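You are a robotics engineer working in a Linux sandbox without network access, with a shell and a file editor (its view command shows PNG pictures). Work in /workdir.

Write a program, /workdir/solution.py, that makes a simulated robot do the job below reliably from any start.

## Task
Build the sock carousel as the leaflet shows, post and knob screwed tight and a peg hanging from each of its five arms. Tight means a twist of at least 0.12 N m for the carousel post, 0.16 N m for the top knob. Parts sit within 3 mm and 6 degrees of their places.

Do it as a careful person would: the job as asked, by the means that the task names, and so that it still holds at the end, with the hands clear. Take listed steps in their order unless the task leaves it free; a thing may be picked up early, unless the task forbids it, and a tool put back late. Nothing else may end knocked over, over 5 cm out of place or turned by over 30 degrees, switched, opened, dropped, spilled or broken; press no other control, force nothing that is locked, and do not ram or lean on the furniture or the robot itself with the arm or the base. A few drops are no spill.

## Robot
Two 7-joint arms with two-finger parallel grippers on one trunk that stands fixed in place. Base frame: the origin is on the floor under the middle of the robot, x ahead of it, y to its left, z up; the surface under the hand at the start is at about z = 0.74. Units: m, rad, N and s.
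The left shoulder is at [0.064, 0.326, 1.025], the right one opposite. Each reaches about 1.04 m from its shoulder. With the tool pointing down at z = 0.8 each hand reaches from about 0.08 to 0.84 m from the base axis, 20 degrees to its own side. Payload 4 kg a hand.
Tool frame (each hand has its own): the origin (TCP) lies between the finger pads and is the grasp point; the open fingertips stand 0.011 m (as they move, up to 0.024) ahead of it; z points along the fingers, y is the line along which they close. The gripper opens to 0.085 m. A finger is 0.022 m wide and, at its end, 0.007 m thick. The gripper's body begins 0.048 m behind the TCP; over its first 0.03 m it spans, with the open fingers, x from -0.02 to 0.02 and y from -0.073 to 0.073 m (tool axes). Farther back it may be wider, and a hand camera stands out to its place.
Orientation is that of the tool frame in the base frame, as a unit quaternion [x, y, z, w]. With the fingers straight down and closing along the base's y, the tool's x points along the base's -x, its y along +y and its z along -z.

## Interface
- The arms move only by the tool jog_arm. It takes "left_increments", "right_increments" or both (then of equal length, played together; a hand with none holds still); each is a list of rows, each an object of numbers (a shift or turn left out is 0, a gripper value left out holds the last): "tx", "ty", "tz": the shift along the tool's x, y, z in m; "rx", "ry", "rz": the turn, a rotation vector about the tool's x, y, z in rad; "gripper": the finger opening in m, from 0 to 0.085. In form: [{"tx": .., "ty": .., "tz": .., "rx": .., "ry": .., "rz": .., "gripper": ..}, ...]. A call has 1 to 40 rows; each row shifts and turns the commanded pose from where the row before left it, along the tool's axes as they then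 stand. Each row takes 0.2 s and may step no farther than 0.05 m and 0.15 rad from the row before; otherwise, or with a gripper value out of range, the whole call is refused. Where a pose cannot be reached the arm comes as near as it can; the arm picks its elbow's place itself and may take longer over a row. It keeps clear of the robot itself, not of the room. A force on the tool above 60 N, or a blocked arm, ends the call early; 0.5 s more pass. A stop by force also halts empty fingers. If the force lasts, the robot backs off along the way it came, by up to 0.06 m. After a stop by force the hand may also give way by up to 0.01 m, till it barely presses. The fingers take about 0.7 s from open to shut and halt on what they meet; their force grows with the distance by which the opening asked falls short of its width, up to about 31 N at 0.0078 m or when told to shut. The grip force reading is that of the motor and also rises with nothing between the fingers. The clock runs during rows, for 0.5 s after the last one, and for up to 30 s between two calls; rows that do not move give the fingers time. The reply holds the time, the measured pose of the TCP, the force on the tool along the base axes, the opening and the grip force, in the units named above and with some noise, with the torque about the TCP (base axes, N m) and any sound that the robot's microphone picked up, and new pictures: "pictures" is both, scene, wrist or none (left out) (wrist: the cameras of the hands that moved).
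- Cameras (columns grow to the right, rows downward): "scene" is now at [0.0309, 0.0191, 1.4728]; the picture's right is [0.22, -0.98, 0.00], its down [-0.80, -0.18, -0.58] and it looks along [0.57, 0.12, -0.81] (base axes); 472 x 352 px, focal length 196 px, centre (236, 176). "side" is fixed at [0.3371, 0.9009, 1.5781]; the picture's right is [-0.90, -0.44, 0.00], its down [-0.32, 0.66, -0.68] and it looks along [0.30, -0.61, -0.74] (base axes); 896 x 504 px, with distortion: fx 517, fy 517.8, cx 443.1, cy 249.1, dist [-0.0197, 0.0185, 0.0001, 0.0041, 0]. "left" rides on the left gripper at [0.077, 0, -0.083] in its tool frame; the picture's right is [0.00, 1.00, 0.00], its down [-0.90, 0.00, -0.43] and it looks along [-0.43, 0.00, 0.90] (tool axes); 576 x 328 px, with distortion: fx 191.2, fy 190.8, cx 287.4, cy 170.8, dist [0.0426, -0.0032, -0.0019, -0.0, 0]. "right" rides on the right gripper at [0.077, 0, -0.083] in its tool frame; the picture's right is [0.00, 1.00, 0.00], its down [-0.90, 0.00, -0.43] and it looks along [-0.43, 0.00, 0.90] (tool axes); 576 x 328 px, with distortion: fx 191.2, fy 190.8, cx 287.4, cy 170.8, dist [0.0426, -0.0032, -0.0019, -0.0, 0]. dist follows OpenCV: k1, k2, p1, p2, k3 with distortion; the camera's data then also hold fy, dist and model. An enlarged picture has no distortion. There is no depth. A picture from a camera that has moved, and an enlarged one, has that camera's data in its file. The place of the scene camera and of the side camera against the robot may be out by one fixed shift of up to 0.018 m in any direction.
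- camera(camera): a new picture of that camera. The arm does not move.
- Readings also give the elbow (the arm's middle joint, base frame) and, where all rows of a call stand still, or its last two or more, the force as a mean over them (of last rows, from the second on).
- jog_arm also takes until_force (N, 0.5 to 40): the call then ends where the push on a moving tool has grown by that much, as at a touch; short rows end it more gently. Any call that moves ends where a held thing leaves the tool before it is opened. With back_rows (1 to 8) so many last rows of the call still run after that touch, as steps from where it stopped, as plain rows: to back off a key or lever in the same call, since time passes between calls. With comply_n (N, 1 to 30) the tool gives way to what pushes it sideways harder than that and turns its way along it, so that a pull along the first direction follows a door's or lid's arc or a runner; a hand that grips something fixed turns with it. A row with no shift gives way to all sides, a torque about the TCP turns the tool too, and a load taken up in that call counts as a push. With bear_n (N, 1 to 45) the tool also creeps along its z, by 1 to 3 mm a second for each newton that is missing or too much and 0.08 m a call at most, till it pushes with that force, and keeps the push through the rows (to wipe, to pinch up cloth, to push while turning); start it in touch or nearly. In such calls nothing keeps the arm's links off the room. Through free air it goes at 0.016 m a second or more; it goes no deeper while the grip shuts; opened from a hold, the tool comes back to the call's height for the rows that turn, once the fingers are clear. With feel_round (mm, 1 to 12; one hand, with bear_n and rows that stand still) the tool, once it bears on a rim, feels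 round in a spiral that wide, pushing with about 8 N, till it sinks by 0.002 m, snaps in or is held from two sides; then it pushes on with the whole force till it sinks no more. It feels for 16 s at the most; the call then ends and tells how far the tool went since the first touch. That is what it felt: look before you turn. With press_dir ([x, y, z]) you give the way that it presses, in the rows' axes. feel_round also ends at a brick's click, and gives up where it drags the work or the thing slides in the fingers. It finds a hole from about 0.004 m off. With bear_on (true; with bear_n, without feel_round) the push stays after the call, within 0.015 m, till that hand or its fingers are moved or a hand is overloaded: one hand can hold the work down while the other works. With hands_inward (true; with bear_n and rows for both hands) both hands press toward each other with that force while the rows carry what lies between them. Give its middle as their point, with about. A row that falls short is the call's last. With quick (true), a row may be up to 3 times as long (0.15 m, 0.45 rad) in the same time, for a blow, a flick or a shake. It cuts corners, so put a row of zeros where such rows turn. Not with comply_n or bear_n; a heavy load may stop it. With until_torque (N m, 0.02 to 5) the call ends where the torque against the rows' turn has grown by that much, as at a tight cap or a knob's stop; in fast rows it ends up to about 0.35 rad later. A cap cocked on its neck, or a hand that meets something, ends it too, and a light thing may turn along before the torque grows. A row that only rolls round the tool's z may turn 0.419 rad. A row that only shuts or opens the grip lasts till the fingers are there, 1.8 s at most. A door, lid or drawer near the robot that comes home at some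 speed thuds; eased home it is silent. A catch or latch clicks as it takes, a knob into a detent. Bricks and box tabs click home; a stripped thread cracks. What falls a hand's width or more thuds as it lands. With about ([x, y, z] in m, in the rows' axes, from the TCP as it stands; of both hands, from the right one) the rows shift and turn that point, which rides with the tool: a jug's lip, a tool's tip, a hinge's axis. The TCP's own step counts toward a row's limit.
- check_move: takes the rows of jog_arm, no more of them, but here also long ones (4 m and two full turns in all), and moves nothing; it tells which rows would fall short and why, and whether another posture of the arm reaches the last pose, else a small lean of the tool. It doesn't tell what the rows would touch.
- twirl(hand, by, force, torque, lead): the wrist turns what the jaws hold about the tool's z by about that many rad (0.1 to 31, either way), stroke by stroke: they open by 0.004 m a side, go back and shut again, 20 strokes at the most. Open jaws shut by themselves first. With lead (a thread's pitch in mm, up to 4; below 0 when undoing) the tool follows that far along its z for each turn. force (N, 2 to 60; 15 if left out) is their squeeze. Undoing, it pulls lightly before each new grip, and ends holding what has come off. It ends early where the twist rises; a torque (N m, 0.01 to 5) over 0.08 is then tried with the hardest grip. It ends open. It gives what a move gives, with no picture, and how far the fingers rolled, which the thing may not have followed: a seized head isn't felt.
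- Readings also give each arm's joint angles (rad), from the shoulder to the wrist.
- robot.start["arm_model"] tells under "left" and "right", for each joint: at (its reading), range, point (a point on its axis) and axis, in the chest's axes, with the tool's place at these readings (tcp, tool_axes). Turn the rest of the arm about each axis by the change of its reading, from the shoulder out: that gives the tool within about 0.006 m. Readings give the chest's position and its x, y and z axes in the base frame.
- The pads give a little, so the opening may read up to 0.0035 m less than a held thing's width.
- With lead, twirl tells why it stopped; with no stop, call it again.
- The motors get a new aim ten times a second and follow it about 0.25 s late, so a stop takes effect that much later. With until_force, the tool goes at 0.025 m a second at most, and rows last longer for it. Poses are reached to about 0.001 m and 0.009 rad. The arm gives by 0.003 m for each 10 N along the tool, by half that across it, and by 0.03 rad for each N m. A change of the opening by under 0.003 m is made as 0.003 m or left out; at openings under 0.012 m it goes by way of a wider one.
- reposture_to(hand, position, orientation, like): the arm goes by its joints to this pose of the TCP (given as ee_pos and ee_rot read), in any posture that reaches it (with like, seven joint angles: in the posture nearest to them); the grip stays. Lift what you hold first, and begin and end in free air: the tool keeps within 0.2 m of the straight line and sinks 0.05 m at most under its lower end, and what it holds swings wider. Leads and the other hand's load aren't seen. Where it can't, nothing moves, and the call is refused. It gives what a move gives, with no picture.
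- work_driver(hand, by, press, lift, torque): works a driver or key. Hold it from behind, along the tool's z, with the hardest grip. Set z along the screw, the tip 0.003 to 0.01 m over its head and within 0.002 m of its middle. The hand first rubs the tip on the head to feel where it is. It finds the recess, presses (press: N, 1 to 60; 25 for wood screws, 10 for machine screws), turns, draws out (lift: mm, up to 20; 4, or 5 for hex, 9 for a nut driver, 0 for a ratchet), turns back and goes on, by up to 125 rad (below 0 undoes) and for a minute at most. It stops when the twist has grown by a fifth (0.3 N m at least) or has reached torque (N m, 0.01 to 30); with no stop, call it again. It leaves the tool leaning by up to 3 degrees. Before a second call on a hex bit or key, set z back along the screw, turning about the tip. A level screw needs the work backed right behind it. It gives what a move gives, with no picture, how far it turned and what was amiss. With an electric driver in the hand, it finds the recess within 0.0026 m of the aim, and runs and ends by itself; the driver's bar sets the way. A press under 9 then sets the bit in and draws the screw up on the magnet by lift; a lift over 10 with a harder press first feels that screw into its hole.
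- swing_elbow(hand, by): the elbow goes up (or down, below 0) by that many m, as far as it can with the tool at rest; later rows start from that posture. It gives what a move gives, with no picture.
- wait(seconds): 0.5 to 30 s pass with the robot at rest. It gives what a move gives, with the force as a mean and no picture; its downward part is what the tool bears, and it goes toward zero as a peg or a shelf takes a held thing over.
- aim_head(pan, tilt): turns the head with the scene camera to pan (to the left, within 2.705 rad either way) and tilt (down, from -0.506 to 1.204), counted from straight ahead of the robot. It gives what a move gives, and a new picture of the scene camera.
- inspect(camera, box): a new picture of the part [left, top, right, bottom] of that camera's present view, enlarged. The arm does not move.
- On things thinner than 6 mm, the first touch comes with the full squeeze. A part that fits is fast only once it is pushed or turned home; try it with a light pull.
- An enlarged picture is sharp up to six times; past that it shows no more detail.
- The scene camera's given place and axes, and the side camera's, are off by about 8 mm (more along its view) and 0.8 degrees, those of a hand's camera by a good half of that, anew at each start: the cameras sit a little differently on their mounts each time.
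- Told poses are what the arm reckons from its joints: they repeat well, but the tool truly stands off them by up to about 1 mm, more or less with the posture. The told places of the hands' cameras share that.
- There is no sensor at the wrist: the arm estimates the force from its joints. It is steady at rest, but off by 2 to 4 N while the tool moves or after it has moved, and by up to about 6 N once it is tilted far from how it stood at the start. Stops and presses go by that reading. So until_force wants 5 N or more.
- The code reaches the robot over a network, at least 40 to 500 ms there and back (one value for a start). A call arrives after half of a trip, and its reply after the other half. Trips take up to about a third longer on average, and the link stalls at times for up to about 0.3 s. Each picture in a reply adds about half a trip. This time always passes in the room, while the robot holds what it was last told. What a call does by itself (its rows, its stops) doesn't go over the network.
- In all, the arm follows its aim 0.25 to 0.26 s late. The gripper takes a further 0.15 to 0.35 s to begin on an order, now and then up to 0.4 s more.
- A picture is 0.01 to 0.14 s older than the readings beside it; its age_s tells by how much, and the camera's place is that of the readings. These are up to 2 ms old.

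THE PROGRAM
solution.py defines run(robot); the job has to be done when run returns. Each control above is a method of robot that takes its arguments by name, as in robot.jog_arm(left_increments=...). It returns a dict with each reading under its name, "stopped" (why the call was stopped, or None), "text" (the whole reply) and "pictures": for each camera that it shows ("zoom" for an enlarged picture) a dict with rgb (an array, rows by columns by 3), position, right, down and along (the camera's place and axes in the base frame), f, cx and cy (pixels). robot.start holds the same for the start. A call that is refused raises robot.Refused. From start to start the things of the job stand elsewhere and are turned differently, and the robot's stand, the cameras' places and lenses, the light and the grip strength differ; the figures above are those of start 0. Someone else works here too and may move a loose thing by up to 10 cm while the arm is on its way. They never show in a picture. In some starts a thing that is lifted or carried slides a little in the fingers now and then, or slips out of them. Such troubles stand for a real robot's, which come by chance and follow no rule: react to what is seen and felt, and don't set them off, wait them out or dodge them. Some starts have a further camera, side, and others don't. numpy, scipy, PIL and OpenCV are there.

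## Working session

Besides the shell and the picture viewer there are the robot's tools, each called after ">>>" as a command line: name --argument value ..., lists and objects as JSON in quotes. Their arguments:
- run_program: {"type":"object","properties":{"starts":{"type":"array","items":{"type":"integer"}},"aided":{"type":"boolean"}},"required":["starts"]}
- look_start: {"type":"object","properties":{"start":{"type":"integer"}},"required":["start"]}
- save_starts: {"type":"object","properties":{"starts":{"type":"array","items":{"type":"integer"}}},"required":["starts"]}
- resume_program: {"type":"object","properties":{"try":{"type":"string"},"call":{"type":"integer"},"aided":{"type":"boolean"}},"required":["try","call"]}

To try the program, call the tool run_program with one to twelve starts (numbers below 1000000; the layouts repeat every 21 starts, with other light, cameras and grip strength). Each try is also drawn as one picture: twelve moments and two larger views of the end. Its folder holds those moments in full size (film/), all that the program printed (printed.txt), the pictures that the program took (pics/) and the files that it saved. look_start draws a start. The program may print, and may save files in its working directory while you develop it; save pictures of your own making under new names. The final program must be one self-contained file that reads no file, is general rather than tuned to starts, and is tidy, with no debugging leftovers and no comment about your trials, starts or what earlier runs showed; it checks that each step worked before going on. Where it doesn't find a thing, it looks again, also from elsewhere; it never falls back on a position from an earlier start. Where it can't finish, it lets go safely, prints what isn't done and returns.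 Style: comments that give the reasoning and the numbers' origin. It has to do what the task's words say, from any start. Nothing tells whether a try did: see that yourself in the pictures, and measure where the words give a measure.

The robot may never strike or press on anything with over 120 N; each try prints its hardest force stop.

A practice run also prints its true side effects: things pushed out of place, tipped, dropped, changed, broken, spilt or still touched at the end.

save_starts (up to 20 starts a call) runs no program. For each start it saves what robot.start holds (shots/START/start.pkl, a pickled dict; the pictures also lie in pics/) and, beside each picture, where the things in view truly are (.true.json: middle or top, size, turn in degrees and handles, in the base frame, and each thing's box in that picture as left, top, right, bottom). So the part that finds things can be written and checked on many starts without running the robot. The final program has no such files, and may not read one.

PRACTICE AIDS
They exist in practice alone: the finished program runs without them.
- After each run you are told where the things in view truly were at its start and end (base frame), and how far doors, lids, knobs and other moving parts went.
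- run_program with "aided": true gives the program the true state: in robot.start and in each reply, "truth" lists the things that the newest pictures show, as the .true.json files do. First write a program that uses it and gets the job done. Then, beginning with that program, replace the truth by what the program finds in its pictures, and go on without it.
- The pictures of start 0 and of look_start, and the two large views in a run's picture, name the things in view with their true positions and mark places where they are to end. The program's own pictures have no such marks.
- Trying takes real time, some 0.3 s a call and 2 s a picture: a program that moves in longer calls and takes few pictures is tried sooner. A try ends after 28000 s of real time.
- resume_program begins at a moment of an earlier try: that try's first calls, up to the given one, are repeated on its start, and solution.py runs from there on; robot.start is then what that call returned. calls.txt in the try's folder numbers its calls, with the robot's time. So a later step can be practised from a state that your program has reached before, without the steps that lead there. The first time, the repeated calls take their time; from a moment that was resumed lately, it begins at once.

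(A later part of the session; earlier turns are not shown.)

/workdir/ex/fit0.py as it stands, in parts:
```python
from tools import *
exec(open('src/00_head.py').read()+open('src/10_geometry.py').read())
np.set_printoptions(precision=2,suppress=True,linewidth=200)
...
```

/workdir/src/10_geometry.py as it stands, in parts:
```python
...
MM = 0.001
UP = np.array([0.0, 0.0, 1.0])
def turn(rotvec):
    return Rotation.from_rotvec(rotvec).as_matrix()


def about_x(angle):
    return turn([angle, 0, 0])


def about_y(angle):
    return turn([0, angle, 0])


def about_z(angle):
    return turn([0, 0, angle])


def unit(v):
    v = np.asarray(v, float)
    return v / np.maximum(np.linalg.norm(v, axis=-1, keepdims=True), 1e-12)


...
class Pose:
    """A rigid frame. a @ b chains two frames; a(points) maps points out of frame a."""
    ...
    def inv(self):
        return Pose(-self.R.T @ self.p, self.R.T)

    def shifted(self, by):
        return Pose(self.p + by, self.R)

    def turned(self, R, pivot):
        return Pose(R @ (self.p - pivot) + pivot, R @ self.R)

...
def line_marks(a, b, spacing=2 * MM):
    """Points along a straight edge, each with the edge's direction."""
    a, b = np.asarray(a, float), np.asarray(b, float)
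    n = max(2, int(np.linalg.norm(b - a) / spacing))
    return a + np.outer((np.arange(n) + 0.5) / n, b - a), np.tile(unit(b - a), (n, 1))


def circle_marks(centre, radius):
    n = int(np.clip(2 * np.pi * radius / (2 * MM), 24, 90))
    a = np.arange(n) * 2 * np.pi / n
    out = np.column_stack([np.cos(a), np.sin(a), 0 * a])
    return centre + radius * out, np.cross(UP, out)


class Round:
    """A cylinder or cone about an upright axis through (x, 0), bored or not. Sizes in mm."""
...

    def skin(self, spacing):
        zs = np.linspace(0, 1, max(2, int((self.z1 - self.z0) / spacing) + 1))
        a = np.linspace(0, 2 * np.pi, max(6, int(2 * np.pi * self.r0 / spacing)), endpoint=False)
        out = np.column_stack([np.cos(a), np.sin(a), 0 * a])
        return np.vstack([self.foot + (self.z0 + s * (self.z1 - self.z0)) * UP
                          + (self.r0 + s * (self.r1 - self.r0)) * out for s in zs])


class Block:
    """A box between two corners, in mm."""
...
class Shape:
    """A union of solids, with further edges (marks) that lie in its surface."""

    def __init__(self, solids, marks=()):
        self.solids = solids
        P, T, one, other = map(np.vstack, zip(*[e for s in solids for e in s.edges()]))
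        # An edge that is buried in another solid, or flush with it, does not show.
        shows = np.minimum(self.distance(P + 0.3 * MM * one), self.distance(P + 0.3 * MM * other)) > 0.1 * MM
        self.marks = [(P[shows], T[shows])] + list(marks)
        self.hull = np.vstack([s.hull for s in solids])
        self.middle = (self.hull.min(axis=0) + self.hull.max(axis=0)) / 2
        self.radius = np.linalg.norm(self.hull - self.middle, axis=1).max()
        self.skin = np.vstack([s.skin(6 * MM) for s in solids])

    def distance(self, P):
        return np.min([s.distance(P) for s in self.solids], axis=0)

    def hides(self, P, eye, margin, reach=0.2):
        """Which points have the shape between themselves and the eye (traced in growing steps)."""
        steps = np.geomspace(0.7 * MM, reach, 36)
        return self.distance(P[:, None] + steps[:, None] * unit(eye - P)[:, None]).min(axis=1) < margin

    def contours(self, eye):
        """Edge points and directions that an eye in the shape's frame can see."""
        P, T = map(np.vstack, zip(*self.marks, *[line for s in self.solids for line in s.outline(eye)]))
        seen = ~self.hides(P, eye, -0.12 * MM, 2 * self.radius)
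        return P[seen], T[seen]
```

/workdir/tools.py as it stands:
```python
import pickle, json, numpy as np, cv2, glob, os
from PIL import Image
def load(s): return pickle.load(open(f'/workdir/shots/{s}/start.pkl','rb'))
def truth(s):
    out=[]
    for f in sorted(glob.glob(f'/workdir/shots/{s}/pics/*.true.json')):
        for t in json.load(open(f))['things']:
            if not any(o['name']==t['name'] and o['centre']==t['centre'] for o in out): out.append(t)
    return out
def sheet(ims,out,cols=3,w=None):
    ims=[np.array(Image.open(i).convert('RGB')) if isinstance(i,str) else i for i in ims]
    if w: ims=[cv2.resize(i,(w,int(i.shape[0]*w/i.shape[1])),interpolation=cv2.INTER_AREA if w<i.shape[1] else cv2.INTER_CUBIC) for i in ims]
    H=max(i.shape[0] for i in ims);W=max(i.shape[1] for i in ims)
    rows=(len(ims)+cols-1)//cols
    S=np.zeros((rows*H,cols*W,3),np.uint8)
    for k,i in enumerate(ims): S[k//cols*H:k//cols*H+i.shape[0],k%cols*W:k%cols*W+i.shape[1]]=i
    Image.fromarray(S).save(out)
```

View /workdir/v/a.png

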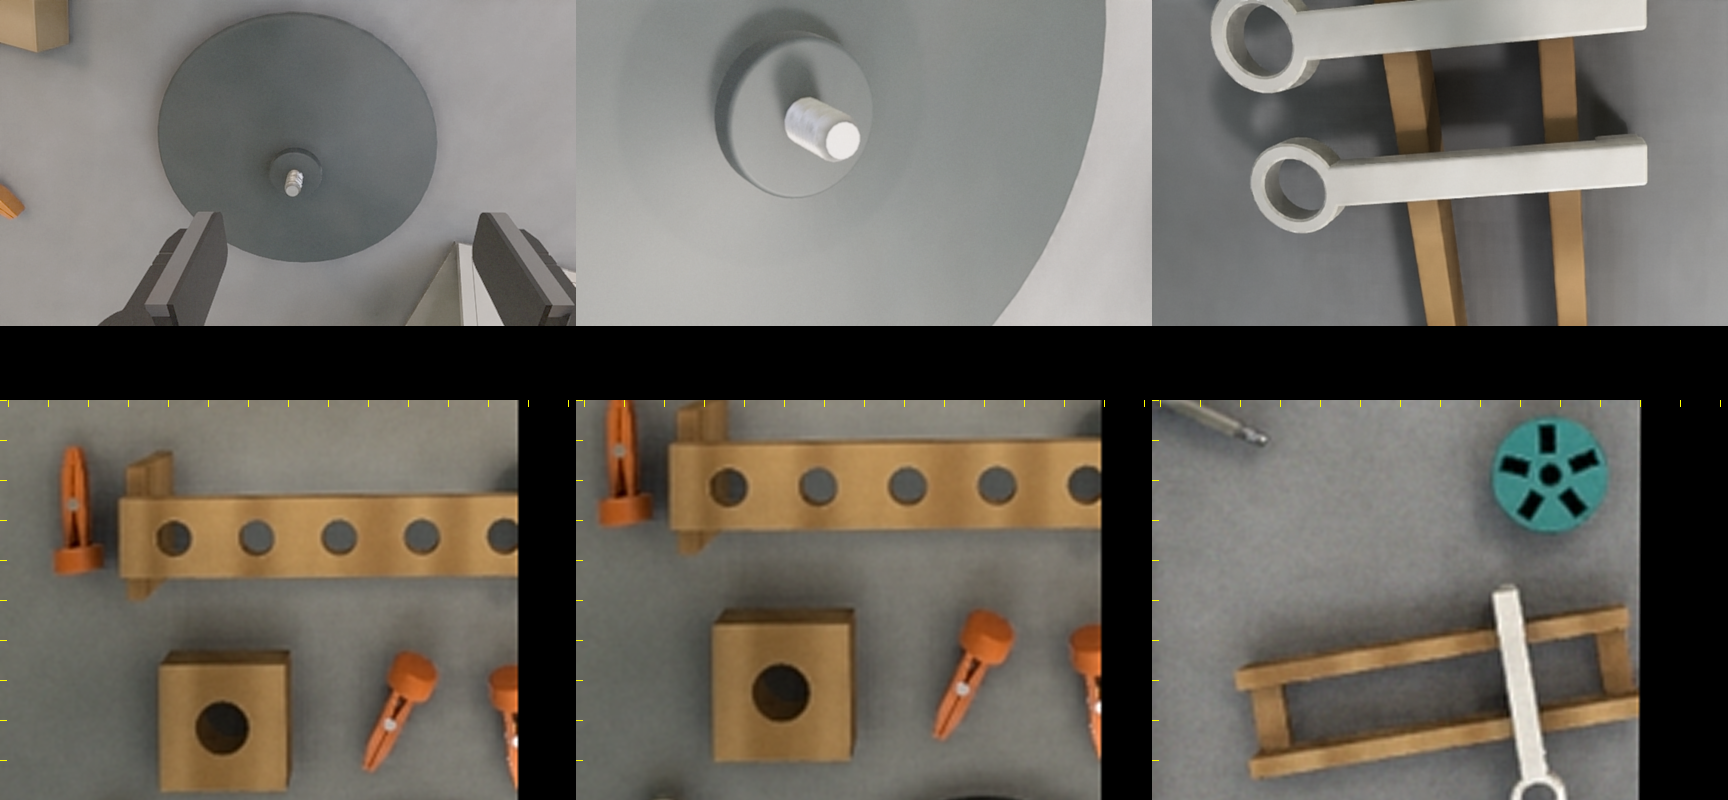

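```bash
cd /workdir; cat > ex/col.py <<'E'
from tools import *
np.set_printoptions(precision=2,suppress=True,linewidth=200)
from scipy.spatial.transform import Rotation
S={}
M=[]
for s in range(12):
    T=truth(s)
    for f in sorted(glob.glob(f'runs/007_start{s}/00[0-35]*.pkl')):
        d=pickle.load(open(f,'rb'));p=d['pic'];L=cv2.GaussianBlur(np.log(p['rgb'].astype(np.float32)+10),(0,0),1.0)
        if d['cam']!='scene':
            R=Rotation.from_quat(d['state'][d['cam']+'_ee_rot']).as_matrix();M.append(R.T@p['along'])
        u,v=np.meshgrid(np.arange(L.shape[1]),np.arange(L.shape[0]));D=((u-p['cx'])/p['f'])[...,None]*p['right']+((v-p['cy'])/p['f'])[...,None]*p['down']+p['along']
        W=p['position']+D*((0.752-p['position'][2])/D[...,2:]);ok=(W[...,0]>.3)&(W[...,0]<.8)&(abs(W[...,1])<.4)
        tab=np.median(L[ok],axis=0);C=L-tab;r=C[...,0]-C[...,1];b=C[...,2]-C[...,1];g=C.mean(2)
        noise=np.median(np.abs(L[1:]-L[:-1])[ok[1:]]);
        S.setdefault('table',[]).append([*np.exp(tab)-10,*np.percentile(r[ok&(abs(g)<.3)],[10,90]),*np.percentile(b[ok&(abs(g)<.3)],[10,90]),noise*100])
        for t in T:
            if t['name'] in('carousel post','arm rest'): continue
            near=np.linalg.norm(W[...,:2]-t['centre'][:2],axis=2)<0.025
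            if near.sum()<50 or near[[0,-1]].any() or near[:,[0,-1]].any(): continue
            key=g if 'arm' in t['name'] else -g if 'foot' in t['name'] else np.hypot(r,b)
            sel=near&(key>=np.percentile(key[near],70))
            S.setdefault(t['name'],[]).append([np.median(r[sel]),np.median(b[sel]),np.median(g[sel])])
for k,v in S.items(): print(k,len(v),'\n',np.percentile(v,[0,5,50,95,100],axis=0).T)
print(np.degrees(np.arcsin(np.mean(M,0))),np.std(M,0)*1e3)
E
python ex/col.py
```

```text
table 60 
 [[ 78.76  86.51 109.48 141.09 147.51]
 [ 78.15  84.13 106.22 133.36 136.4 ]
 [ 73.3   79.03  98.52 125.01 131.33]
 [ -0.08  -0.05  -0.03  -0.01  -0.01]
 [ -0.03  -0.01   0.01   0.19   0.21]
 [ -0.32  -0.29  -0.02   0.     0.01]
 [  0.01   0.01   0.02   0.06   0.08]
 [  0.22   0.32   0.48   0.78   0.94]]
carousel hub 27 
 [[-1.11 -1.07 -0.86 -0.74 -0.64]
 [-0.05 -0.05 -0.01  0.03  0.03]
 [-1.3  -1.17 -0.76 -0.39 -0.08]]
carousel arm 139 
 [[-0.06 -0.02  0.01  0.02  0.2 ]
 [-0.3  -0.05 -0.02  0.02  0.03]
 [-0.37 -0.03  0.43  0.63  0.72]]
hanging peg 142 
 [[ 0.02  0.37  0.55  0.61  0.64]
 [-0.74 -0.7  -0.54 -0.29 -0.04]
 [-0.77 -0.63 -0.34 -0.08  0.08]]
locking disc 31 
 [[-0.92 -0.91 -0.77 -0.35 -0.31]
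 [-0.02 -0.02 -0.    0.03  0.04]
 [-0.47 -0.43 -0.3   0.09  0.14]]
top knob 29 
 [[ 0.25  0.53  0.6   0.62  0.63]
 [-0.87 -0.83 -0.69 -0.49 -0.19]
 [-0.58 -0.51 -0.26 -0.02  0.07]]
iron foot 32 
 [[-0.14 -0.13 -0.1  -0.08 -0.08]
 [-0.02 -0.01  0.01  0.05  0.05]
 [-1.   -0.95 -0.79 -0.62 -0.6 ]]
peg rack 19 
 [[ 0.13  0.17  0.23  0.31  0.58]
 [-0.68 -0.46 -0.37 -0.28 -0.19]
 [-0.51 -0.41 -0.17  0.09  0.18]]
[-25.46   0.01  64.54] [0.68 1.24 0.34]
```

```bash
cd /workdir; python - <<'E'
s=open('src/10_geometry.py').read()
s=s.replace('''    def skin(self, spacing):
        zs = np.linspace(0, 1, max(2, int((self.z1 - self.z0) / spacing) + 1))
        a = np.linspace(0, 2 * np.pi, max(6, int(2 * np.pi * self.r0 / spacing)), endpoint=False)
        out = np.column_stack([np.cos(a), np.sin(a), 0 * a])
        return np.vstack([self.foot + (self.z0 + s * (self.z1 - self.z0)) * UP
                          + (self.r0 + s * (self.r1 - self.r0)) * out for s in zs])
''','''    def skin(self, spacing):
        corners = np.array([[self.bore, self.z0], [self.r0, self.z0], [self.r1, self.z1], [self.bore, self.z1]])
        rings = np.unique(np.vstack([np.linspace(a, b, int(np.linalg.norm(b - a) / spacing) + 2)
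                                     for a, b in zip(corners, corners[1:])]), axis=0)
        return np.vstack([circle_marks(self.foot + z * UP, r, int(2 * np.pi * r / spacing) + 6)[0] for r, z in rings])
''')
s=s.replace('''def circle_marks(centre, radius):
    n = int(np.clip(2 * np.pi * radius / (2 * MM), 24, 90))
''','''def circle_marks(centre, radius, n=None):
    n = n or int(np.clip(2 * np.pi * radius / (2 * MM), 24, 90))
''')
s=s.replace('''    def __init__(self, solids, marks=()):
        self.solids = solids
''','''    def __init__(self, solids, marks=(), holes=(), grain=5 * MM):
        self.solids, self.holes = solids, holes
''').replace('''    """A union of solids, with further edges (marks) that lie in its surface."""''','''    """A union of solids.

    marks are further edges in its surface; holes are the dark openings in its flat faces, each an
    outline and the way it faces; grain is the spacing of the points that stand for it as an obstacle.
    """''').replace('''        self.skin = np.vstack([s.skin(6 * MM) for s in solids])
''','''        skin = np.vstack([s.skin(grain) for s in solids])
        self.skin = skin[self.distance(skin) > -0.1 * MM]
''')
open('src/10_geometry.py','w').write(s)
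E
cat > src/20_parts.py <<'E'

# ---------------------------------------------------------------- the things
# Sizes are in mm, measured on enlarged pictures and between the jaws. Every part has its z upward
# as it sits in the finished carousel, and its origin in the face that it sits on.

TABLE = 0.74
FIFTH = 2 * np.pi / 5
SOCKET_RADIUS, EYE_RADIUS = 18 * MM, 98 * MM  # hub axis to tenon, and tenon to the middle of the eye

Rest = namedtuple("Rest", "name pose period")
Pinch = namedtuple("Pinch", "point across width cost")


class Kind:
    """A sort of thing: its shape, its colour, the ways it can lie, and where it can be pinched."""

    def __init__(self, name, shape, colour, rests, pinches=()):
        self.name, self.shape, self.colour, self.pinches = name, shape, colour, pinches
        self.rests = {}
        for rest, R, period, lift in rests:
            # Put its middle over the origin and its lowest point on whatever it lies on.
            p = -R @ shape.middle
            p[2] = lift * MM - (shape.hull @ R[2]).min()
            self.rests[rest] = Rest(rest, Pose(p, R), period)


def rest(name, R=np.eye(3), period=360, lift=0):
    """period: the turn in degrees after which it looks the same again (0 if round)."""
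    return name, R, np.radians(period), lift


def pinches_round(z, width, cost=0.0):
    """A round thing can be pinched across any diameter."""
    return [Pinch(z * MM * UP, about_z(a)[:, 1], width * MM, cost) for a in np.radians(np.arange(0, 360, 15))]


def pinches_across(point, axis, width, cost=0.0):
    return [Pinch(np.array(point) * MM, sign * np.eye(3)[axis], width * MM, cost) for sign in (1, -1)]


def ring(z, radius, x=0.0):
    return circle_marks(np.array([x, 0, z]) * MM, radius * MM)


def polygon_marks(corners):
    return [line_marks(a, b) for a, b in zip(corners, np.roll(corners, 1, axis=0))]


def tipped(degrees):
    return about_y(np.radians(degrees))


OVER = about_x(np.pi)
SOCKETS = [np.array([[10.7, -4.2, 25], [25.3, -4.2, 25], [25.3, 4.2, 25], [10.7, 4.2, 25]]) * MM
           @ about_z(k * FIFTH).T for k in range(5)]
PEG_TAPER = [np.array([[-6.1, y, -40.5], [-3, y, -56], [3, y, -56], [6.1, y, -40.5]]) * MM for y in (-4, 4)]

FOOT = Kind("foot", Shape(
    [Round(0, 9.6, 79.7), Round(9.6, 22, 79.7, 28), Round(22, 28.5, 14), Round(28.5, 41, 4), Round(41, 42, 4, 3)],
    grain=8 * MM), None, [rest("upright", period=0)], pinches_round(35, 8))

POST = Kind("post", Shape(
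    [Round(0, 12, 14), Round(12, 111, 10), Round(111, 125, 15), Round(125, 172, 4.5), Round(172, 184, 3.8)]),
    None, [rest("lying", tipped(89.5)), rest("upright", period=0)])

HUB = Kind("hub", Shape(
    [Round(0, 24.3, 29), Round(24.3, 25, 29, 28.3)],
    marks=[ring(25, 5.5), ring(0, 5.5)] + [m for corners in SOCKETS for m in polygon_marks(corners)],
    holes=[(corners, UP) for corners in SOCKETS] + [(ring(25, 5)[0], UP), (ring(0, 5)[0], -UP)]),
    "teal", [rest("upright", period=72), rest("upside down", OVER, 0), rest("lying", tipped(90))])

ARM = Kind("arm", Shape(
    [Block((-7, 87), (-6, 6), (0, 12)), Round(0, 12, 13, x=98, bore=9), Block((-7, 7), (-3.75, 3.75), (-18, 0))]),
    "white", [rest("upright", tipped(9.8)), rest("on rails", lift=4), rest("upside down", OVER),
              rest("on its left", tipped(-3.8) @ about_x(-np.pi / 2)),
              rest("on its right", tipped(-3.8) @ about_x(np.pi / 2))])

DISC = Kind("disc", Shape(
    [Round(0, 9.3, 26.7), Round(9.3, 10, 26.7, 26)], marks=[ring(10, 6)], holes=[(ring(10, 5.5)[0], UP)]),
    "teal", [rest("upright", period=0)])

KNOB = Kind("knob", Shape(
    [Round(0, 22, 15.8), Round(22, 24, 15.8, 14.2)], marks=[ring(0, 4.7)], holes=[(ring(0, 4.5)[0], -UP)]),
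    "orange", [rest("upright", period=0), rest("upside down", OVER, 0), rest("lying", tipped(90))])

PEG = Kind("peg", Shape(
    [Round(0, 12.5, 12.8), Block((-6.1, 6.1), (-4, 4), (-40.5, 0)), Block((-3, 3), (-4, 4), (-56, -40.5))],
    marks=[m for corners in PEG_TAPER for m in polygon_marks(corners)[1:]]),
    "orange", [rest("lying", tipped(80) @ about_z(np.pi / 2)), rest("on edge", tipped(80)),
               rest("upside down", OVER, 0), rest("in the rack", period=0, lift=6)])

RACK_HOLES = [np.array([42 * k, 0, 62]) * MM for k in range(-2, 3)]
RACK = Kind("rack", Shape(
    [Block((-112, 112), (-20, 20), (54, 62))] + [Block((s * 100, s * 110), (-35, 35), (0, 54)) for s in (1, -1)],
    holes=[(circle_marks(centre, 8 * MM)[0], UP) for centre in RACK_HOLES], grain=6 * MM),
    "wood", [rest("upright", period=180)])

HOLDER = Kind("holder", Shape([Block((-35, 35), (-35, 35), (0, 25))], marks=[ring(25, 14.5)],
                              holes=[(ring(25, 12)[0], UP)], grain=6 * MM), "wood", [rest("upright", period=90)])

RAILS = Kind("rails", Shape(
    [Block((-100, 100), (s * 17.5, s * 27.5), (0, 22)) for s in (1, -1)]
    + [Block((s * 83, s * 97), (-17.5, 17.5), (0, 8)) for s in (1, -1)], grain=6 * MM),
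    "wood", [rest("upright", period=180)])

LEAFLET = Kind("leaflet", Shape([Block((0, 3), (-210, 210), (0, 297))], grain=12 * MM), "white",
               [rest("upright", tipped(20))])


class Thing:
    """One thing on the table or in the carousel, as last seen."""

    def __init__(self, kind, pose, rest=None, score=0.0):
        self.kind, self.shape, self.pose, self.rest, self.score = kind, kind.shape, pose, rest, score

    @classmethod
    def lying(cls, kind, rest, spot, yaw):
        return cls(kind, Pose([spot[0], spot[1], TABLE], about_z(yaw)) @ kind.rests[rest].pose, rest)

    @property
    def middle(self):
        return self.pose(self.shape.middle)

    @property
    def skin(self):
        return self.pose(self.shape.skin)

    def distance(self, points):
        return self.shape.distance(self.pose.inv()(points))


def fingertip(opening):
    """How far the fingertips stand ahead of the TCP: 11 mm when open, more as the 57 mm links swing in."""
    sine = 0.6575 - (0.085 - opening) / 2 / 0.05715
    return 0.011 + 0.0531 * (np.sqrt(1 - sine ** 2) - 0.7534)


@functools.cache
def gripper_shapes(opening_mm):
    """The gripper in its tool frame: the part that its own camera sees, and the whole of it."""
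    tip, y = fingertip(opening_mm * MM) / MM, opening_mm / 2
    front = [Block((-20, 20), (-73, 73), (-85, -62)), Block((-20, 20), (-30, 30), (-62, -48))]
    for s in (1, -1):
        front += [Block((-11, 11), (s * y, s * (y + 7.5)), (tip - 7, tip)),
                  Block((-11, 11), (s * y, s * (y + 14)), (tip - 39, tip - 6)),
                  Block((-16, 16), (s * y, s * min(y + 38, 76)), (tip - 55, tip - 39)),
                  Block((-20, 20), (s * y, s * min(y + 58, 76)), (-62, tip - 50))]
    back = [Round(-310, -85, 46), Block((-56, 0), (-15, 15), (-120, -82)),
            Block((0, 100), (-25, 25), (-128, -81)), Block((0, 87), (-46, 46), (-205, -135))]
    return Shape(front, grain=0.1), Shape(front + back, grain=0.1)

E
cat > src/30_vision.py <<'E'

# ---------------------------------------------------------------- seeing
# Things are first found by matching their silhouettes in a plan view, then measured by sliding the
# edges of their models onto the edges in the picture.

CELL = 2 * MM  # pixel size of the plan view
PLAN_HEIGHT = TABLE + 0.012  # about the middle of a lying part
PLAN_CORNER, PLAN_SIZE = np.array([0.2, -0.66]), (430, 700)  # the table within the robot's reach


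def ramp(value, zero, one):
    return np.clip((value - zero) / (one - zero), 0, 1).astype(np.float32)


def disc_kernel(radius):
    return cv2.getStructuringElement(cv2.MORPH_ELLIPSE, (2 * radius + 1, 2 * radius + 1))


def grown(mask, pixels):
    return cv2.dilate(mask, disc_kernel(pixels))


def sample(image, uv):
    return cv2.remap(image, uv.astype(np.float32), None, cv2.INTER_LINEAR, borderMode=cv2.BORDER_REPLICATE)


def edge_field(image, full):
    """Edge strength (1 from a gradient of `full` on) as a vector at twice the edge's angle.

    Doubling the angle makes dark-to-light and light-to-dark edges alike, and the product of two
    such fields rewards parallel edges while clutter cancels out.
    """
    g = np.atleast_3d(cv2.Scharr(image, cv2.CV_32F, 1, 0) + 1j * cv2.Scharr(image, cv2.CV_32F, 0, 1)) / 32
    doubled = (g * g).mean(axis=2)
    strength = np.sqrt(np.abs(doubled)) + 1e-9
    doubled *= np.minimum(strength / full, 1) / strength ** 2
    return np.dstack([doubled.real, doubled.imag]).astype(np.float32)


class Camera:
    """A pinhole camera; size is rows by columns."""

    def __init__(self, pose, f, centre, size):
        self.pose, self.f, self.centre, self.size = pose, f, np.array(centre, float), size

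    def project(self, points):
        local = self.pose.inv()(points)
        return self.f * local[..., :2] / np.maximum(local[..., 2:], 1e-3) + self.centre

    def on_plane(self, uv, z):
        ray = np.concatenate([(uv - self.centre) / self.f, np.ones_like(uv[..., :1])], axis=-1) @ self.pose.R.T
        return self.pose.p + ray * (z - self.pose.p[2]) / np.minimum(ray[..., 2:], -1e-3)

    def pixel(self, point):
        """The size of a pixel at that point."""
        return max(self.pose.inv()(point)[2], 0.02) / self.f

    def shows(self, uv, border=3):
        return ((uv >= border) & (uv < np.array(self.size[::-1]) - border)).all(axis=-1)

    def cropped(self, low, high):
        return Camera(self.pose, self.f, self.centre - low, tuple(np.subtract(high, low)[::-1]))

    def silhouette(self, shape, pose, holes=True):
        def filled(*outlines):
            image = np.zeros(np.multiply(self.size, 2), np.uint8)
            for points in outlines:
                uv = np.clip(2 * self.project(pose(points)) + 0.5, -1e5, 1e5)
                cv2.fillConvexPoly(image, cv2.convexHull(np.round(uv * 8).astype(np.int32)), 1, shift=3)
            return image

        bored = [s for s in shape.solids if holes and getattr(s, "bore", 0)]
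        image = filled(*[s.hull for s in shape.solids if s not in bored])
        for s in bored:
            through = [filled(circle_marks(centre, s.bore)[0]) for centre, _ in s.rims]
            image |= filled(s.hull) & ~(through[0] & through[1])
        if holes and shape.holes:
            eye = pose.inv()(self.pose.p)
            image &= ~filled(*[points for points, facing in shape.holes if (eye - points[0]) @ facing > 0])
        return cv2.resize(image.astype(np.float32), self.size[::-1], interpolation=cv2.INTER_AREA)


class View:
    """An enlarged, and so undistorted, picture of a hand's camera."""

    def __init__(self, picture, hand):
        self.hand, self.f, self.centre = hand, picture["f"], (picture["cx"], picture["cy"])
        # The picture's axes are given more finely than the tool's quaternion.
        self.tool = Pose(hand.pose.p, picture_pose(picture).R @ hand.mount.R.T)
        self.front = gripper_shapes(round(hand.opening / MM))[0]
        # In logarithms a colour cast or a change of exposure is a mere offset.
        self.log = cv2.GaussianBlur(np.log(picture["rgb"].astype(np.float32) + 15), (0, 0), 0.7)

    @property
    def camera(self):
        return Camera(self.tool @ self.hand.lens, self.f, self.centre, self.log.shape[:2])

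    def edges(self, shape, pose, hiders=()):
        """The model's edge points and directions (in its own frame) that this picture can show."""
        camera = self.camera
        P, T = shape.contours(pose.inv()(camera.pose.p))
        seen = camera.shows(camera.project(pose(P)))
        for other, where in [(self.front, self.tool)] + [(t.shape, t.pose) for t in hiders]:
            if seen.any():
                margin = 0.3 * MM if other is self.front else -0.3 * MM
                seen[seen] = ~other.hides((where.inv() @ pose)(P[seen]), where.inv()(camera.pose.p), margin)
        return P[seen], T[seen]

    def seek_edges(self, P, T, reach):
        """For world points on model edges: pixels, edge normals, pixels to the picture's edge, its strength."""
        camera = self.camera
        uv = camera.project(P)
        along = unit(camera.project(P + 1e-4 * T) - uv)
        normal = along[:, ::-1] * [1, -1]
        t = np.arange(-reach - 2, reach + 2.01, 0.5)
        profile = np.mean([sample(self.log, (uv + k * along)[:, None] + t[:, None] * normal[:, None])
                           for k in (-2, -1, 0, 1, 2)], axis=0)
        g = np.linalg.norm(ndimage.gaussian_filter1d(profile, 1.4, axis=1, order=1), axis=2) * 2
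        peak = (g[:, 1:-1] >= g[:, 2:]) & (g[:, 1:-1] >= g[:, :-2]) & (np.abs(t[1:-1]) <= reach)
        # A near edge is preferred to a strong one.
        merit = peak * np.sqrt(g[:, 1:-1]) * np.exp(-0.5 * (t[1:-1] / (0.6 * reach)) ** 2)
        i, k = np.arange(len(uv)), merit.argmax(axis=1) + 1
        a, b, c = g[i, k - 1], g[i, k], g[i, k + 1]
        offset = t[k] + 0.5 * np.clip(0.5 * (a - c) / np.minimum(a - 2 * b + c, -1e-9), -0.5, 0.5)
        return uv, normal, offset, ramp(b, 0.012, 0.04) * peak.any(axis=1)


def picture_pose(picture):
    axes = np.column_stack([picture["right"], picture["down"], picture["along"]])
    return Pose(picture["position"], Rotation.from_matrix(axes).as_matrix())


Fit = namedtuple("Fit", "pose support count")


def fit(views, shape, pose, spread, axes=np.eye(3), reach=3 * MM, hiders=()):
    """Moves a model until its edges lie on those of the pictures.

    spread is how far it may be off: shifts in mm and turns in degrees, along and about `axes`.
    support is the share of its edge points that ended on an edge, count their number.
    """
    sigma = np.maximum(np.r_[np.multiply(spread[:3], MM), np.radians(spread[3:])], 1e-6)
    guess, x, support = pose, np.zeros(6), np.zeros(0)
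    for step, share in enumerate((1, 0.7, 0.45, 0.3, 0.15, 0, 0)):
        if step in (0, 3):
            edges = [view.edges(shape, pose, hiders) for view in views]
        rows, misses, weights, scales, near = [], [], [], [], []
        for view, (P, T) in zip(views, edges):
            if len(P) < 5:
                continue
            camera, P, pivot = view.camera, pose(P), pose(shape.middle)
            pixel = camera.pixel(P.mean(axis=0))
            pixels = max(share * reach / pixel, 2.5)
            uv, normal, offset, strength = view.seek_edges(P, T @ pose.R.T, pixels)
            moves = [a + 0 * P for a in axes.T] + [np.cross(a, P - pivot) for a in axes.T]
            rows.append(np.column_stack([((camera.project(P + 1e-5 * m) - uv) * normal).sum(axis=1) / 1e-5
                                         for m in moves]) * pixel)
            misses.append(offset * pixel)
            weights.append(strength)
            scales.append(np.full(len(P), max(pixels / 3.5, 0.7) * pixel))
            near.append(strength * (np.abs(offset) < max(1.2, 0.35 * MM / pixel)))
        if not rows:
            return Fit(guess, 0.0, 0)
        J, miss, weight, scale, support = map(np.concatenate, (rows, misses, weights, scales, near))
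        dx = np.zeros(6)
        for _ in range(6):
            # Neighbouring points err together, so each counts as if it were four times as uncertain.
            w = weight / (1 + ((miss - J @ dx) / scale) ** 2) ** 2 / (4 * np.maximum(scale, 0.15 * MM)) ** 2
            dx = np.linalg.solve(J.T @ (J * w[:, None]) + np.diag(sigma ** -2), J.T @ (w * miss) - x / sigma ** 2)
        x += dx
        pose = guess.turned(turn(axes @ x[3:]), guess(shape.middle)).shifted(axes @ x[:3])
    return Fit(pose, float(support.mean()), len(support))


def search(view, shape, pose, spread, axes=np.eye(3), hiders=()):
    """Like fit, for a model that may be far off: tries poses in ever narrower clouds first."""
    camera, random = view.camera, np.random.default_rng(0)
    P, T = view.edges(shape, pose, hiders)
    if len(P) < 12:
        return Fit(pose, 0.0, 0)
    every = max(1, len(P) // 120)
    P, T, pivot = pose(P[::every]), T[::every] @ pose.R.T, pose(shape.middle)
    pixel = camera.pixel(P.mean(axis=0))
    field = edge_field(view.log, 0.04)
    span = np.r_[np.multiply(spread[:3], MM), np.radians(spread[3:])]
    best = np.zeros((1, 6))
    for share, blur in ((1, 1.2 * MM), (0.25, 0.6 * MM), (0.08, 0.3 * MM)):
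        x = np.vstack([best, np.repeat(best, 2400 // len(best), axis=0) + share * span * random.uniform(
            -1, 1, (2400, 6))])
        R = turn(x[:, 3:] @ axes.T).transpose(0, 2, 1)
        points = (P - pivot) @ R + pivot + (x[:, :3] @ axes.T)[:, None]
        uv = camera.project(points)
        a, b = np.moveaxis(unit(camera.project(points + 1e-4 * T @ R) - uv), -1, 0)
        seen = sample(cv2.GaussianBlur(field, (0, 0), max(blur / pixel, 0.7)), uv)
        score = ((seen[..., 0] * (b * b - a * a) - seen[..., 1] * 2 * a * b) * camera.shows(uv)).mean(axis=1)
        best = x[np.argsort(-score)[:24]]
    pose = pose.turned(turn(axes @ best[0, 3:]), pivot).shifted(axes @ best[0, :3])
    return fit([view], shape, pose, spread, axes, 1 * MM, hiders)


class Plan:
    """A view redrawn as from straight above, with a map for each colour."""

    def __init__(self, view, hiders=()):
        self.view, eye = view, view.camera
        # The picture's columns run along the base's y and its rows along x.
        above = Pose(eye.pose.p, [[0, 1, 0], [1, 0, 0], [0, 0, -1]])
        self.camera = Camera(above, (above.p[2] - PLAN_HEIGHT) / CELL, (above.p[:2] - PLAN_CORNER)[::-1] / CELL,
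                             PLAN_SIZE)
        grid = np.dstack(np.meshgrid(np.arange(PLAN_SIZE[1]), np.arange(PLAN_SIZE[0]))).astype(float)
        uv = eye.project(self.camera.on_plane(grid, PLAN_HEIGHT))
        self.pixel = eye.pixel(eye.on_plane(np.array(eye.size[::-1]) / 2, PLAN_HEIGHT))
        self.log = sample(cv2.GaussianBlur(view.log, (0, 0), max(0.3 * CELL / self.pixel, 0.3)), uv)
        self.seen = eye.shows(uv, 1) * (1 - sample(grown(eye.silhouette(view.front, view.tool), 4), uv))
        self.seen = self.seen.astype(np.float32)
        for thing in hiders:
            self.hide(thing)

        # Against the grey table, which fills most of any picture, log(R/G) is about 0.55 for the orange
        # plastic, 0.23 for the wood and -0.8 for the teal; log(B/G) is -0.55, -0.37 and 0.
        table = np.median(self.log[self.seen > 0.5], axis=0) if self.seen.max() > 0.5 else np.zeros(3)
        tint = self.log - table.astype(np.float32)
        red, blue, self.light = tint[..., 0] - tint[..., 1], tint[..., 2] - tint[..., 1], tint.mean(axis=2)
        self.grey = ramp(np.hypot(red, blue), 0.2, 0.12)
        orange = ramp(red + 0.5 * blue, 0.09, 0.17)
        # White is what stands out from its surroundings, in a patch narrower than 30 mm.
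        level = np.where((self.grey > 0.5) & (self.light > -0.5) & (self.seen > 0.5), self.light, 0)
        level = cv2.medianBlur(np.uint8(np.clip(level * 100 + 128, 0, 255)), 31) / np.float32(100) - 1.28
        self.maps = {"orange": orange, "teal": ramp(red, -0.16, -0.3),
                     "wood": ramp(blue, -0.1, -0.2) * (1 - orange) * ramp(red, 0.02, 0.08),
                     "white": ramp(self.light - level, 0.06, 0.22) * self.grey}

    def hide(self, thing):
        self.seen *= 1 - grown(self.camera.silhouette(thing.shape, thing.pose, holes=False), 2)

    def window(self, thing, margin=4):
        """A thing's silhouette in a small window, and that window's top left corner."""
        uv = self.camera.project(thing.pose(thing.shape.hull))
        low, high = np.floor(uv.min(axis=0)).astype(int) - margin, np.ceil(uv.max(axis=0)).astype(int) + margin
        return self.camera.cropped(low, high).silhouette(thing.shape, thing.pose), low

    @staticmethod
    def patch(image, low, size):
        return cv2.warpAffine(image, np.array([[1.0, 0, -low[0]], [0, 1, -low[1]]]), size[::-1])

    def agreement(self, thing):
        """The share of a thing that is in view, how much of that has its colour, and how much around it."""
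        inside, low = self.window(thing)
        seen = self.patch(self.seen, low, inside.shape)
        if not thing.kind.colour:
            return (inside * seen).sum() / inside.sum(), 1.0, 0.0
        colour = self.patch(self.maps[thing.kind.colour], low, inside.shape)
        around = (grown(inside, 3) - grown(inside, 1)) * seen
        return ((inside * seen).sum() / inside.sum(), (inside * seen * colour).sum() / ((inside * seen).sum() + 1e-6),
                (around * colour).sum() / (around.sum() + 1e-6))

    def matches(self, kind, rest, low, high, step, scorer):
        """For each heading, the best score and place of a silhouette whose middle lies in that box."""
        spot = self.camera.on_plane((low + high) / 2, PLAN_HEIGHT)
        period = kind.rests[rest].period
        for yaw in np.arange(0, period - 1e-6, np.radians(step)) if period else [0.0]:
            thing = Thing.lying(kind, rest, spot, yaw)
            inside, corner = self.window(thing)
            corner = corner - (high - low) // 2
            scores = scorer(inside, corner, tuple(np.add(inside.shape, (high - low)[::-1])))
            row, column = np.unravel_index(scores.argmax(), scores.shape)
            shift = (np.array([row, column]) - ((high - low) // 2)[::-1]) * CELL
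            # What stands higher than the plan's plane moves less than its image there.
            shift *= (self.camera.pose.p[2] - thing.middle[2]) / (self.camera.pose.p[2] - PLAN_HEIGHT)
            yield scores.max(), Thing.lying(kind, rest, spot[:2] + shift, yaw)

    def find_coloured(self, colour, choices):
        """Explains the patches of one colour, one after the other, by the (kind, rest) that covers most."""
        left = self.maps[colour] * self.seen
        vote = (2 * self.maps[colour] - 1) * self.seen

        def scorer(inside, corner, size):
            around = grown(inside, 3) - grown(inside, 1)
            return (cv2.matchTemplate(self.patch(vote, corner, size), inside, cv2.TM_CCORR)
                    - cv2.matchTemplate(self.patch(left, corner, size), around, cv2.TM_CCORR) * 0.5)

        least = min(self.window(Thing.lying(kind, rest, self.camera.pose.p, 0))[0].sum() for kind, rest in choices)
        count, labels, boxes, _ = cv2.connectedComponentsWithStats(grown(np.uint8(left > 0.5), 2))
        for label in range(1, count):
            low, high = boxes[label, :2], boxes[label, :2] + boxes[label, 2:4]
            while left[labels == label].sum() > 0.45 * least:
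                gain, thing = max((m for kind, rest in choices for m in self.matches(
                    kind, rest, low, high, 6 if kind.shape.radius > 0.05 else 12, scorer)), key=lambda m: m[0])
                if gain < 0.2 * least:
                    break
                yield thing
                spent = grown(self.camera.silhouette(thing.shape, thing.pose), 1)
                left *= 1 - spent
                vote -= spent * np.maximum(vote, 0)

    def find_grey(self, kind, rest, count):
        """The likeliest places of a thing that has the table's colour, by its outline."""
        if self.seen.max() < 0.5:
            return []
        field = edge_field(self.log, 0.05) * (1 - grown(1 - self.seen * self.grey, 2))[..., None]
        rows, columns = np.nonzero(self.seen > 0.5)
        low, high = np.array([columns.min(), rows.min()]), np.array([columns.max(), rows.max()])

        def scorer(inside, corner, size):
            outline = edge_field(cv2.GaussianBlur(inside, (0, 0), 0.7), 0.4)
            return cv2.matchTemplate(self.patch(field, corner, size), outline, cv2.TM_CCORR) / np.abs(outline).sum()

        found = []
        for score, thing in sorted(self.matches(kind, rest, low, high, 4, scorer), key=lambda m: -m[0]):
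            if len(found) < count and score > 0.1 and all(
                    np.linalg.norm(thing.pose.p - other.pose.p) > 0.03 for other in found):
                found.append(thing)
        return found

E
cat > src/00_head.py <<'E'
"""Builds the sock carousel."""

import functools
import itertools
from collections import namedtuple

import cv2
import numpy as np
from scipy import ndimage
from scipy.spatial.transform import Rotation

E
cat > dev.py <<'E'
from tools import *
import time
exec(''.join(open(f).read() for f in sorted(glob.glob('/workdir/src/*.py'))))
np.set_printoptions(precision=2,suppress=True,linewidth=200)
class FH:
    def __init__(s,state,name,lens=None):
        s.name=name;s.pose=Pose(state[name+'_ee_pos'],Rotation.from_quat(state[name+'_ee_rot']).as_matrix());s.opening=state[name+'_width']
        a=np.radians(25.46);s.mount=Pose([.077,0,-.083],np.column_stack([[0,1,0],[-np.cos(a),0,-np.sin(a)],[-np.sin(a),0,np.cos(a)]]));s.lens=lens or s.mount
def oldview(f):
    d=pickle.load(open(f,'rb'));v=View(d['pic'],FH(d['state'],d['cam']));v.rgb=d['pic']['rgb'];return v
def overlay(v,things,s=1.5,hiders=(),colours=None):
    im=cv2.resize(v.rgb,None,fx=s,fy=s,interpolation=cv2.INTER_CUBIC);c=v.camera
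    for k,t in enumerate(things):
        P,T=v.edges(t.shape,t.pose,hiders)
        for u in (c.project(t.pose(P))+0.5)*s-0.5: cv2.circle(im,tuple(np.round(u*8).astype(int).tolist()),6,colours[k] if colours else (255,0,255),-1,cv2.LINE_AA,3)
    return im
E
cat > ex/t1.py <<'E'
from dev import *
import sys
ims=[]
for s in map(int,sys.argv[1:]):
  for f in sorted(glob.glob(f'runs/007_start{s}/00[0-3]*.pkl')):
    v=oldview(f);t0=time.time();p=Plan(v)
    r,c=np.nonzero(p.seen>.5);sl=np.s_[r.min():r.max(),c.min():c.max()]
    m=p.maps;im=m['orange'][...,None]*[255,100,0]+m['teal'][...,None]*[0,200,200]+m['wood'][...,None]*[120,120,0]+m['white'][...,None]*[255,255,255]
    ims.append(np.uint8(np.clip(im*p.seen[...,None]+20*p.seen[...,None],0,255))[sl][::-1,::-1])
sheet(ims,'v/a.png',cols=4)
E
python ex/t1.py 1 5 8 11
```

```text
(no output)
```

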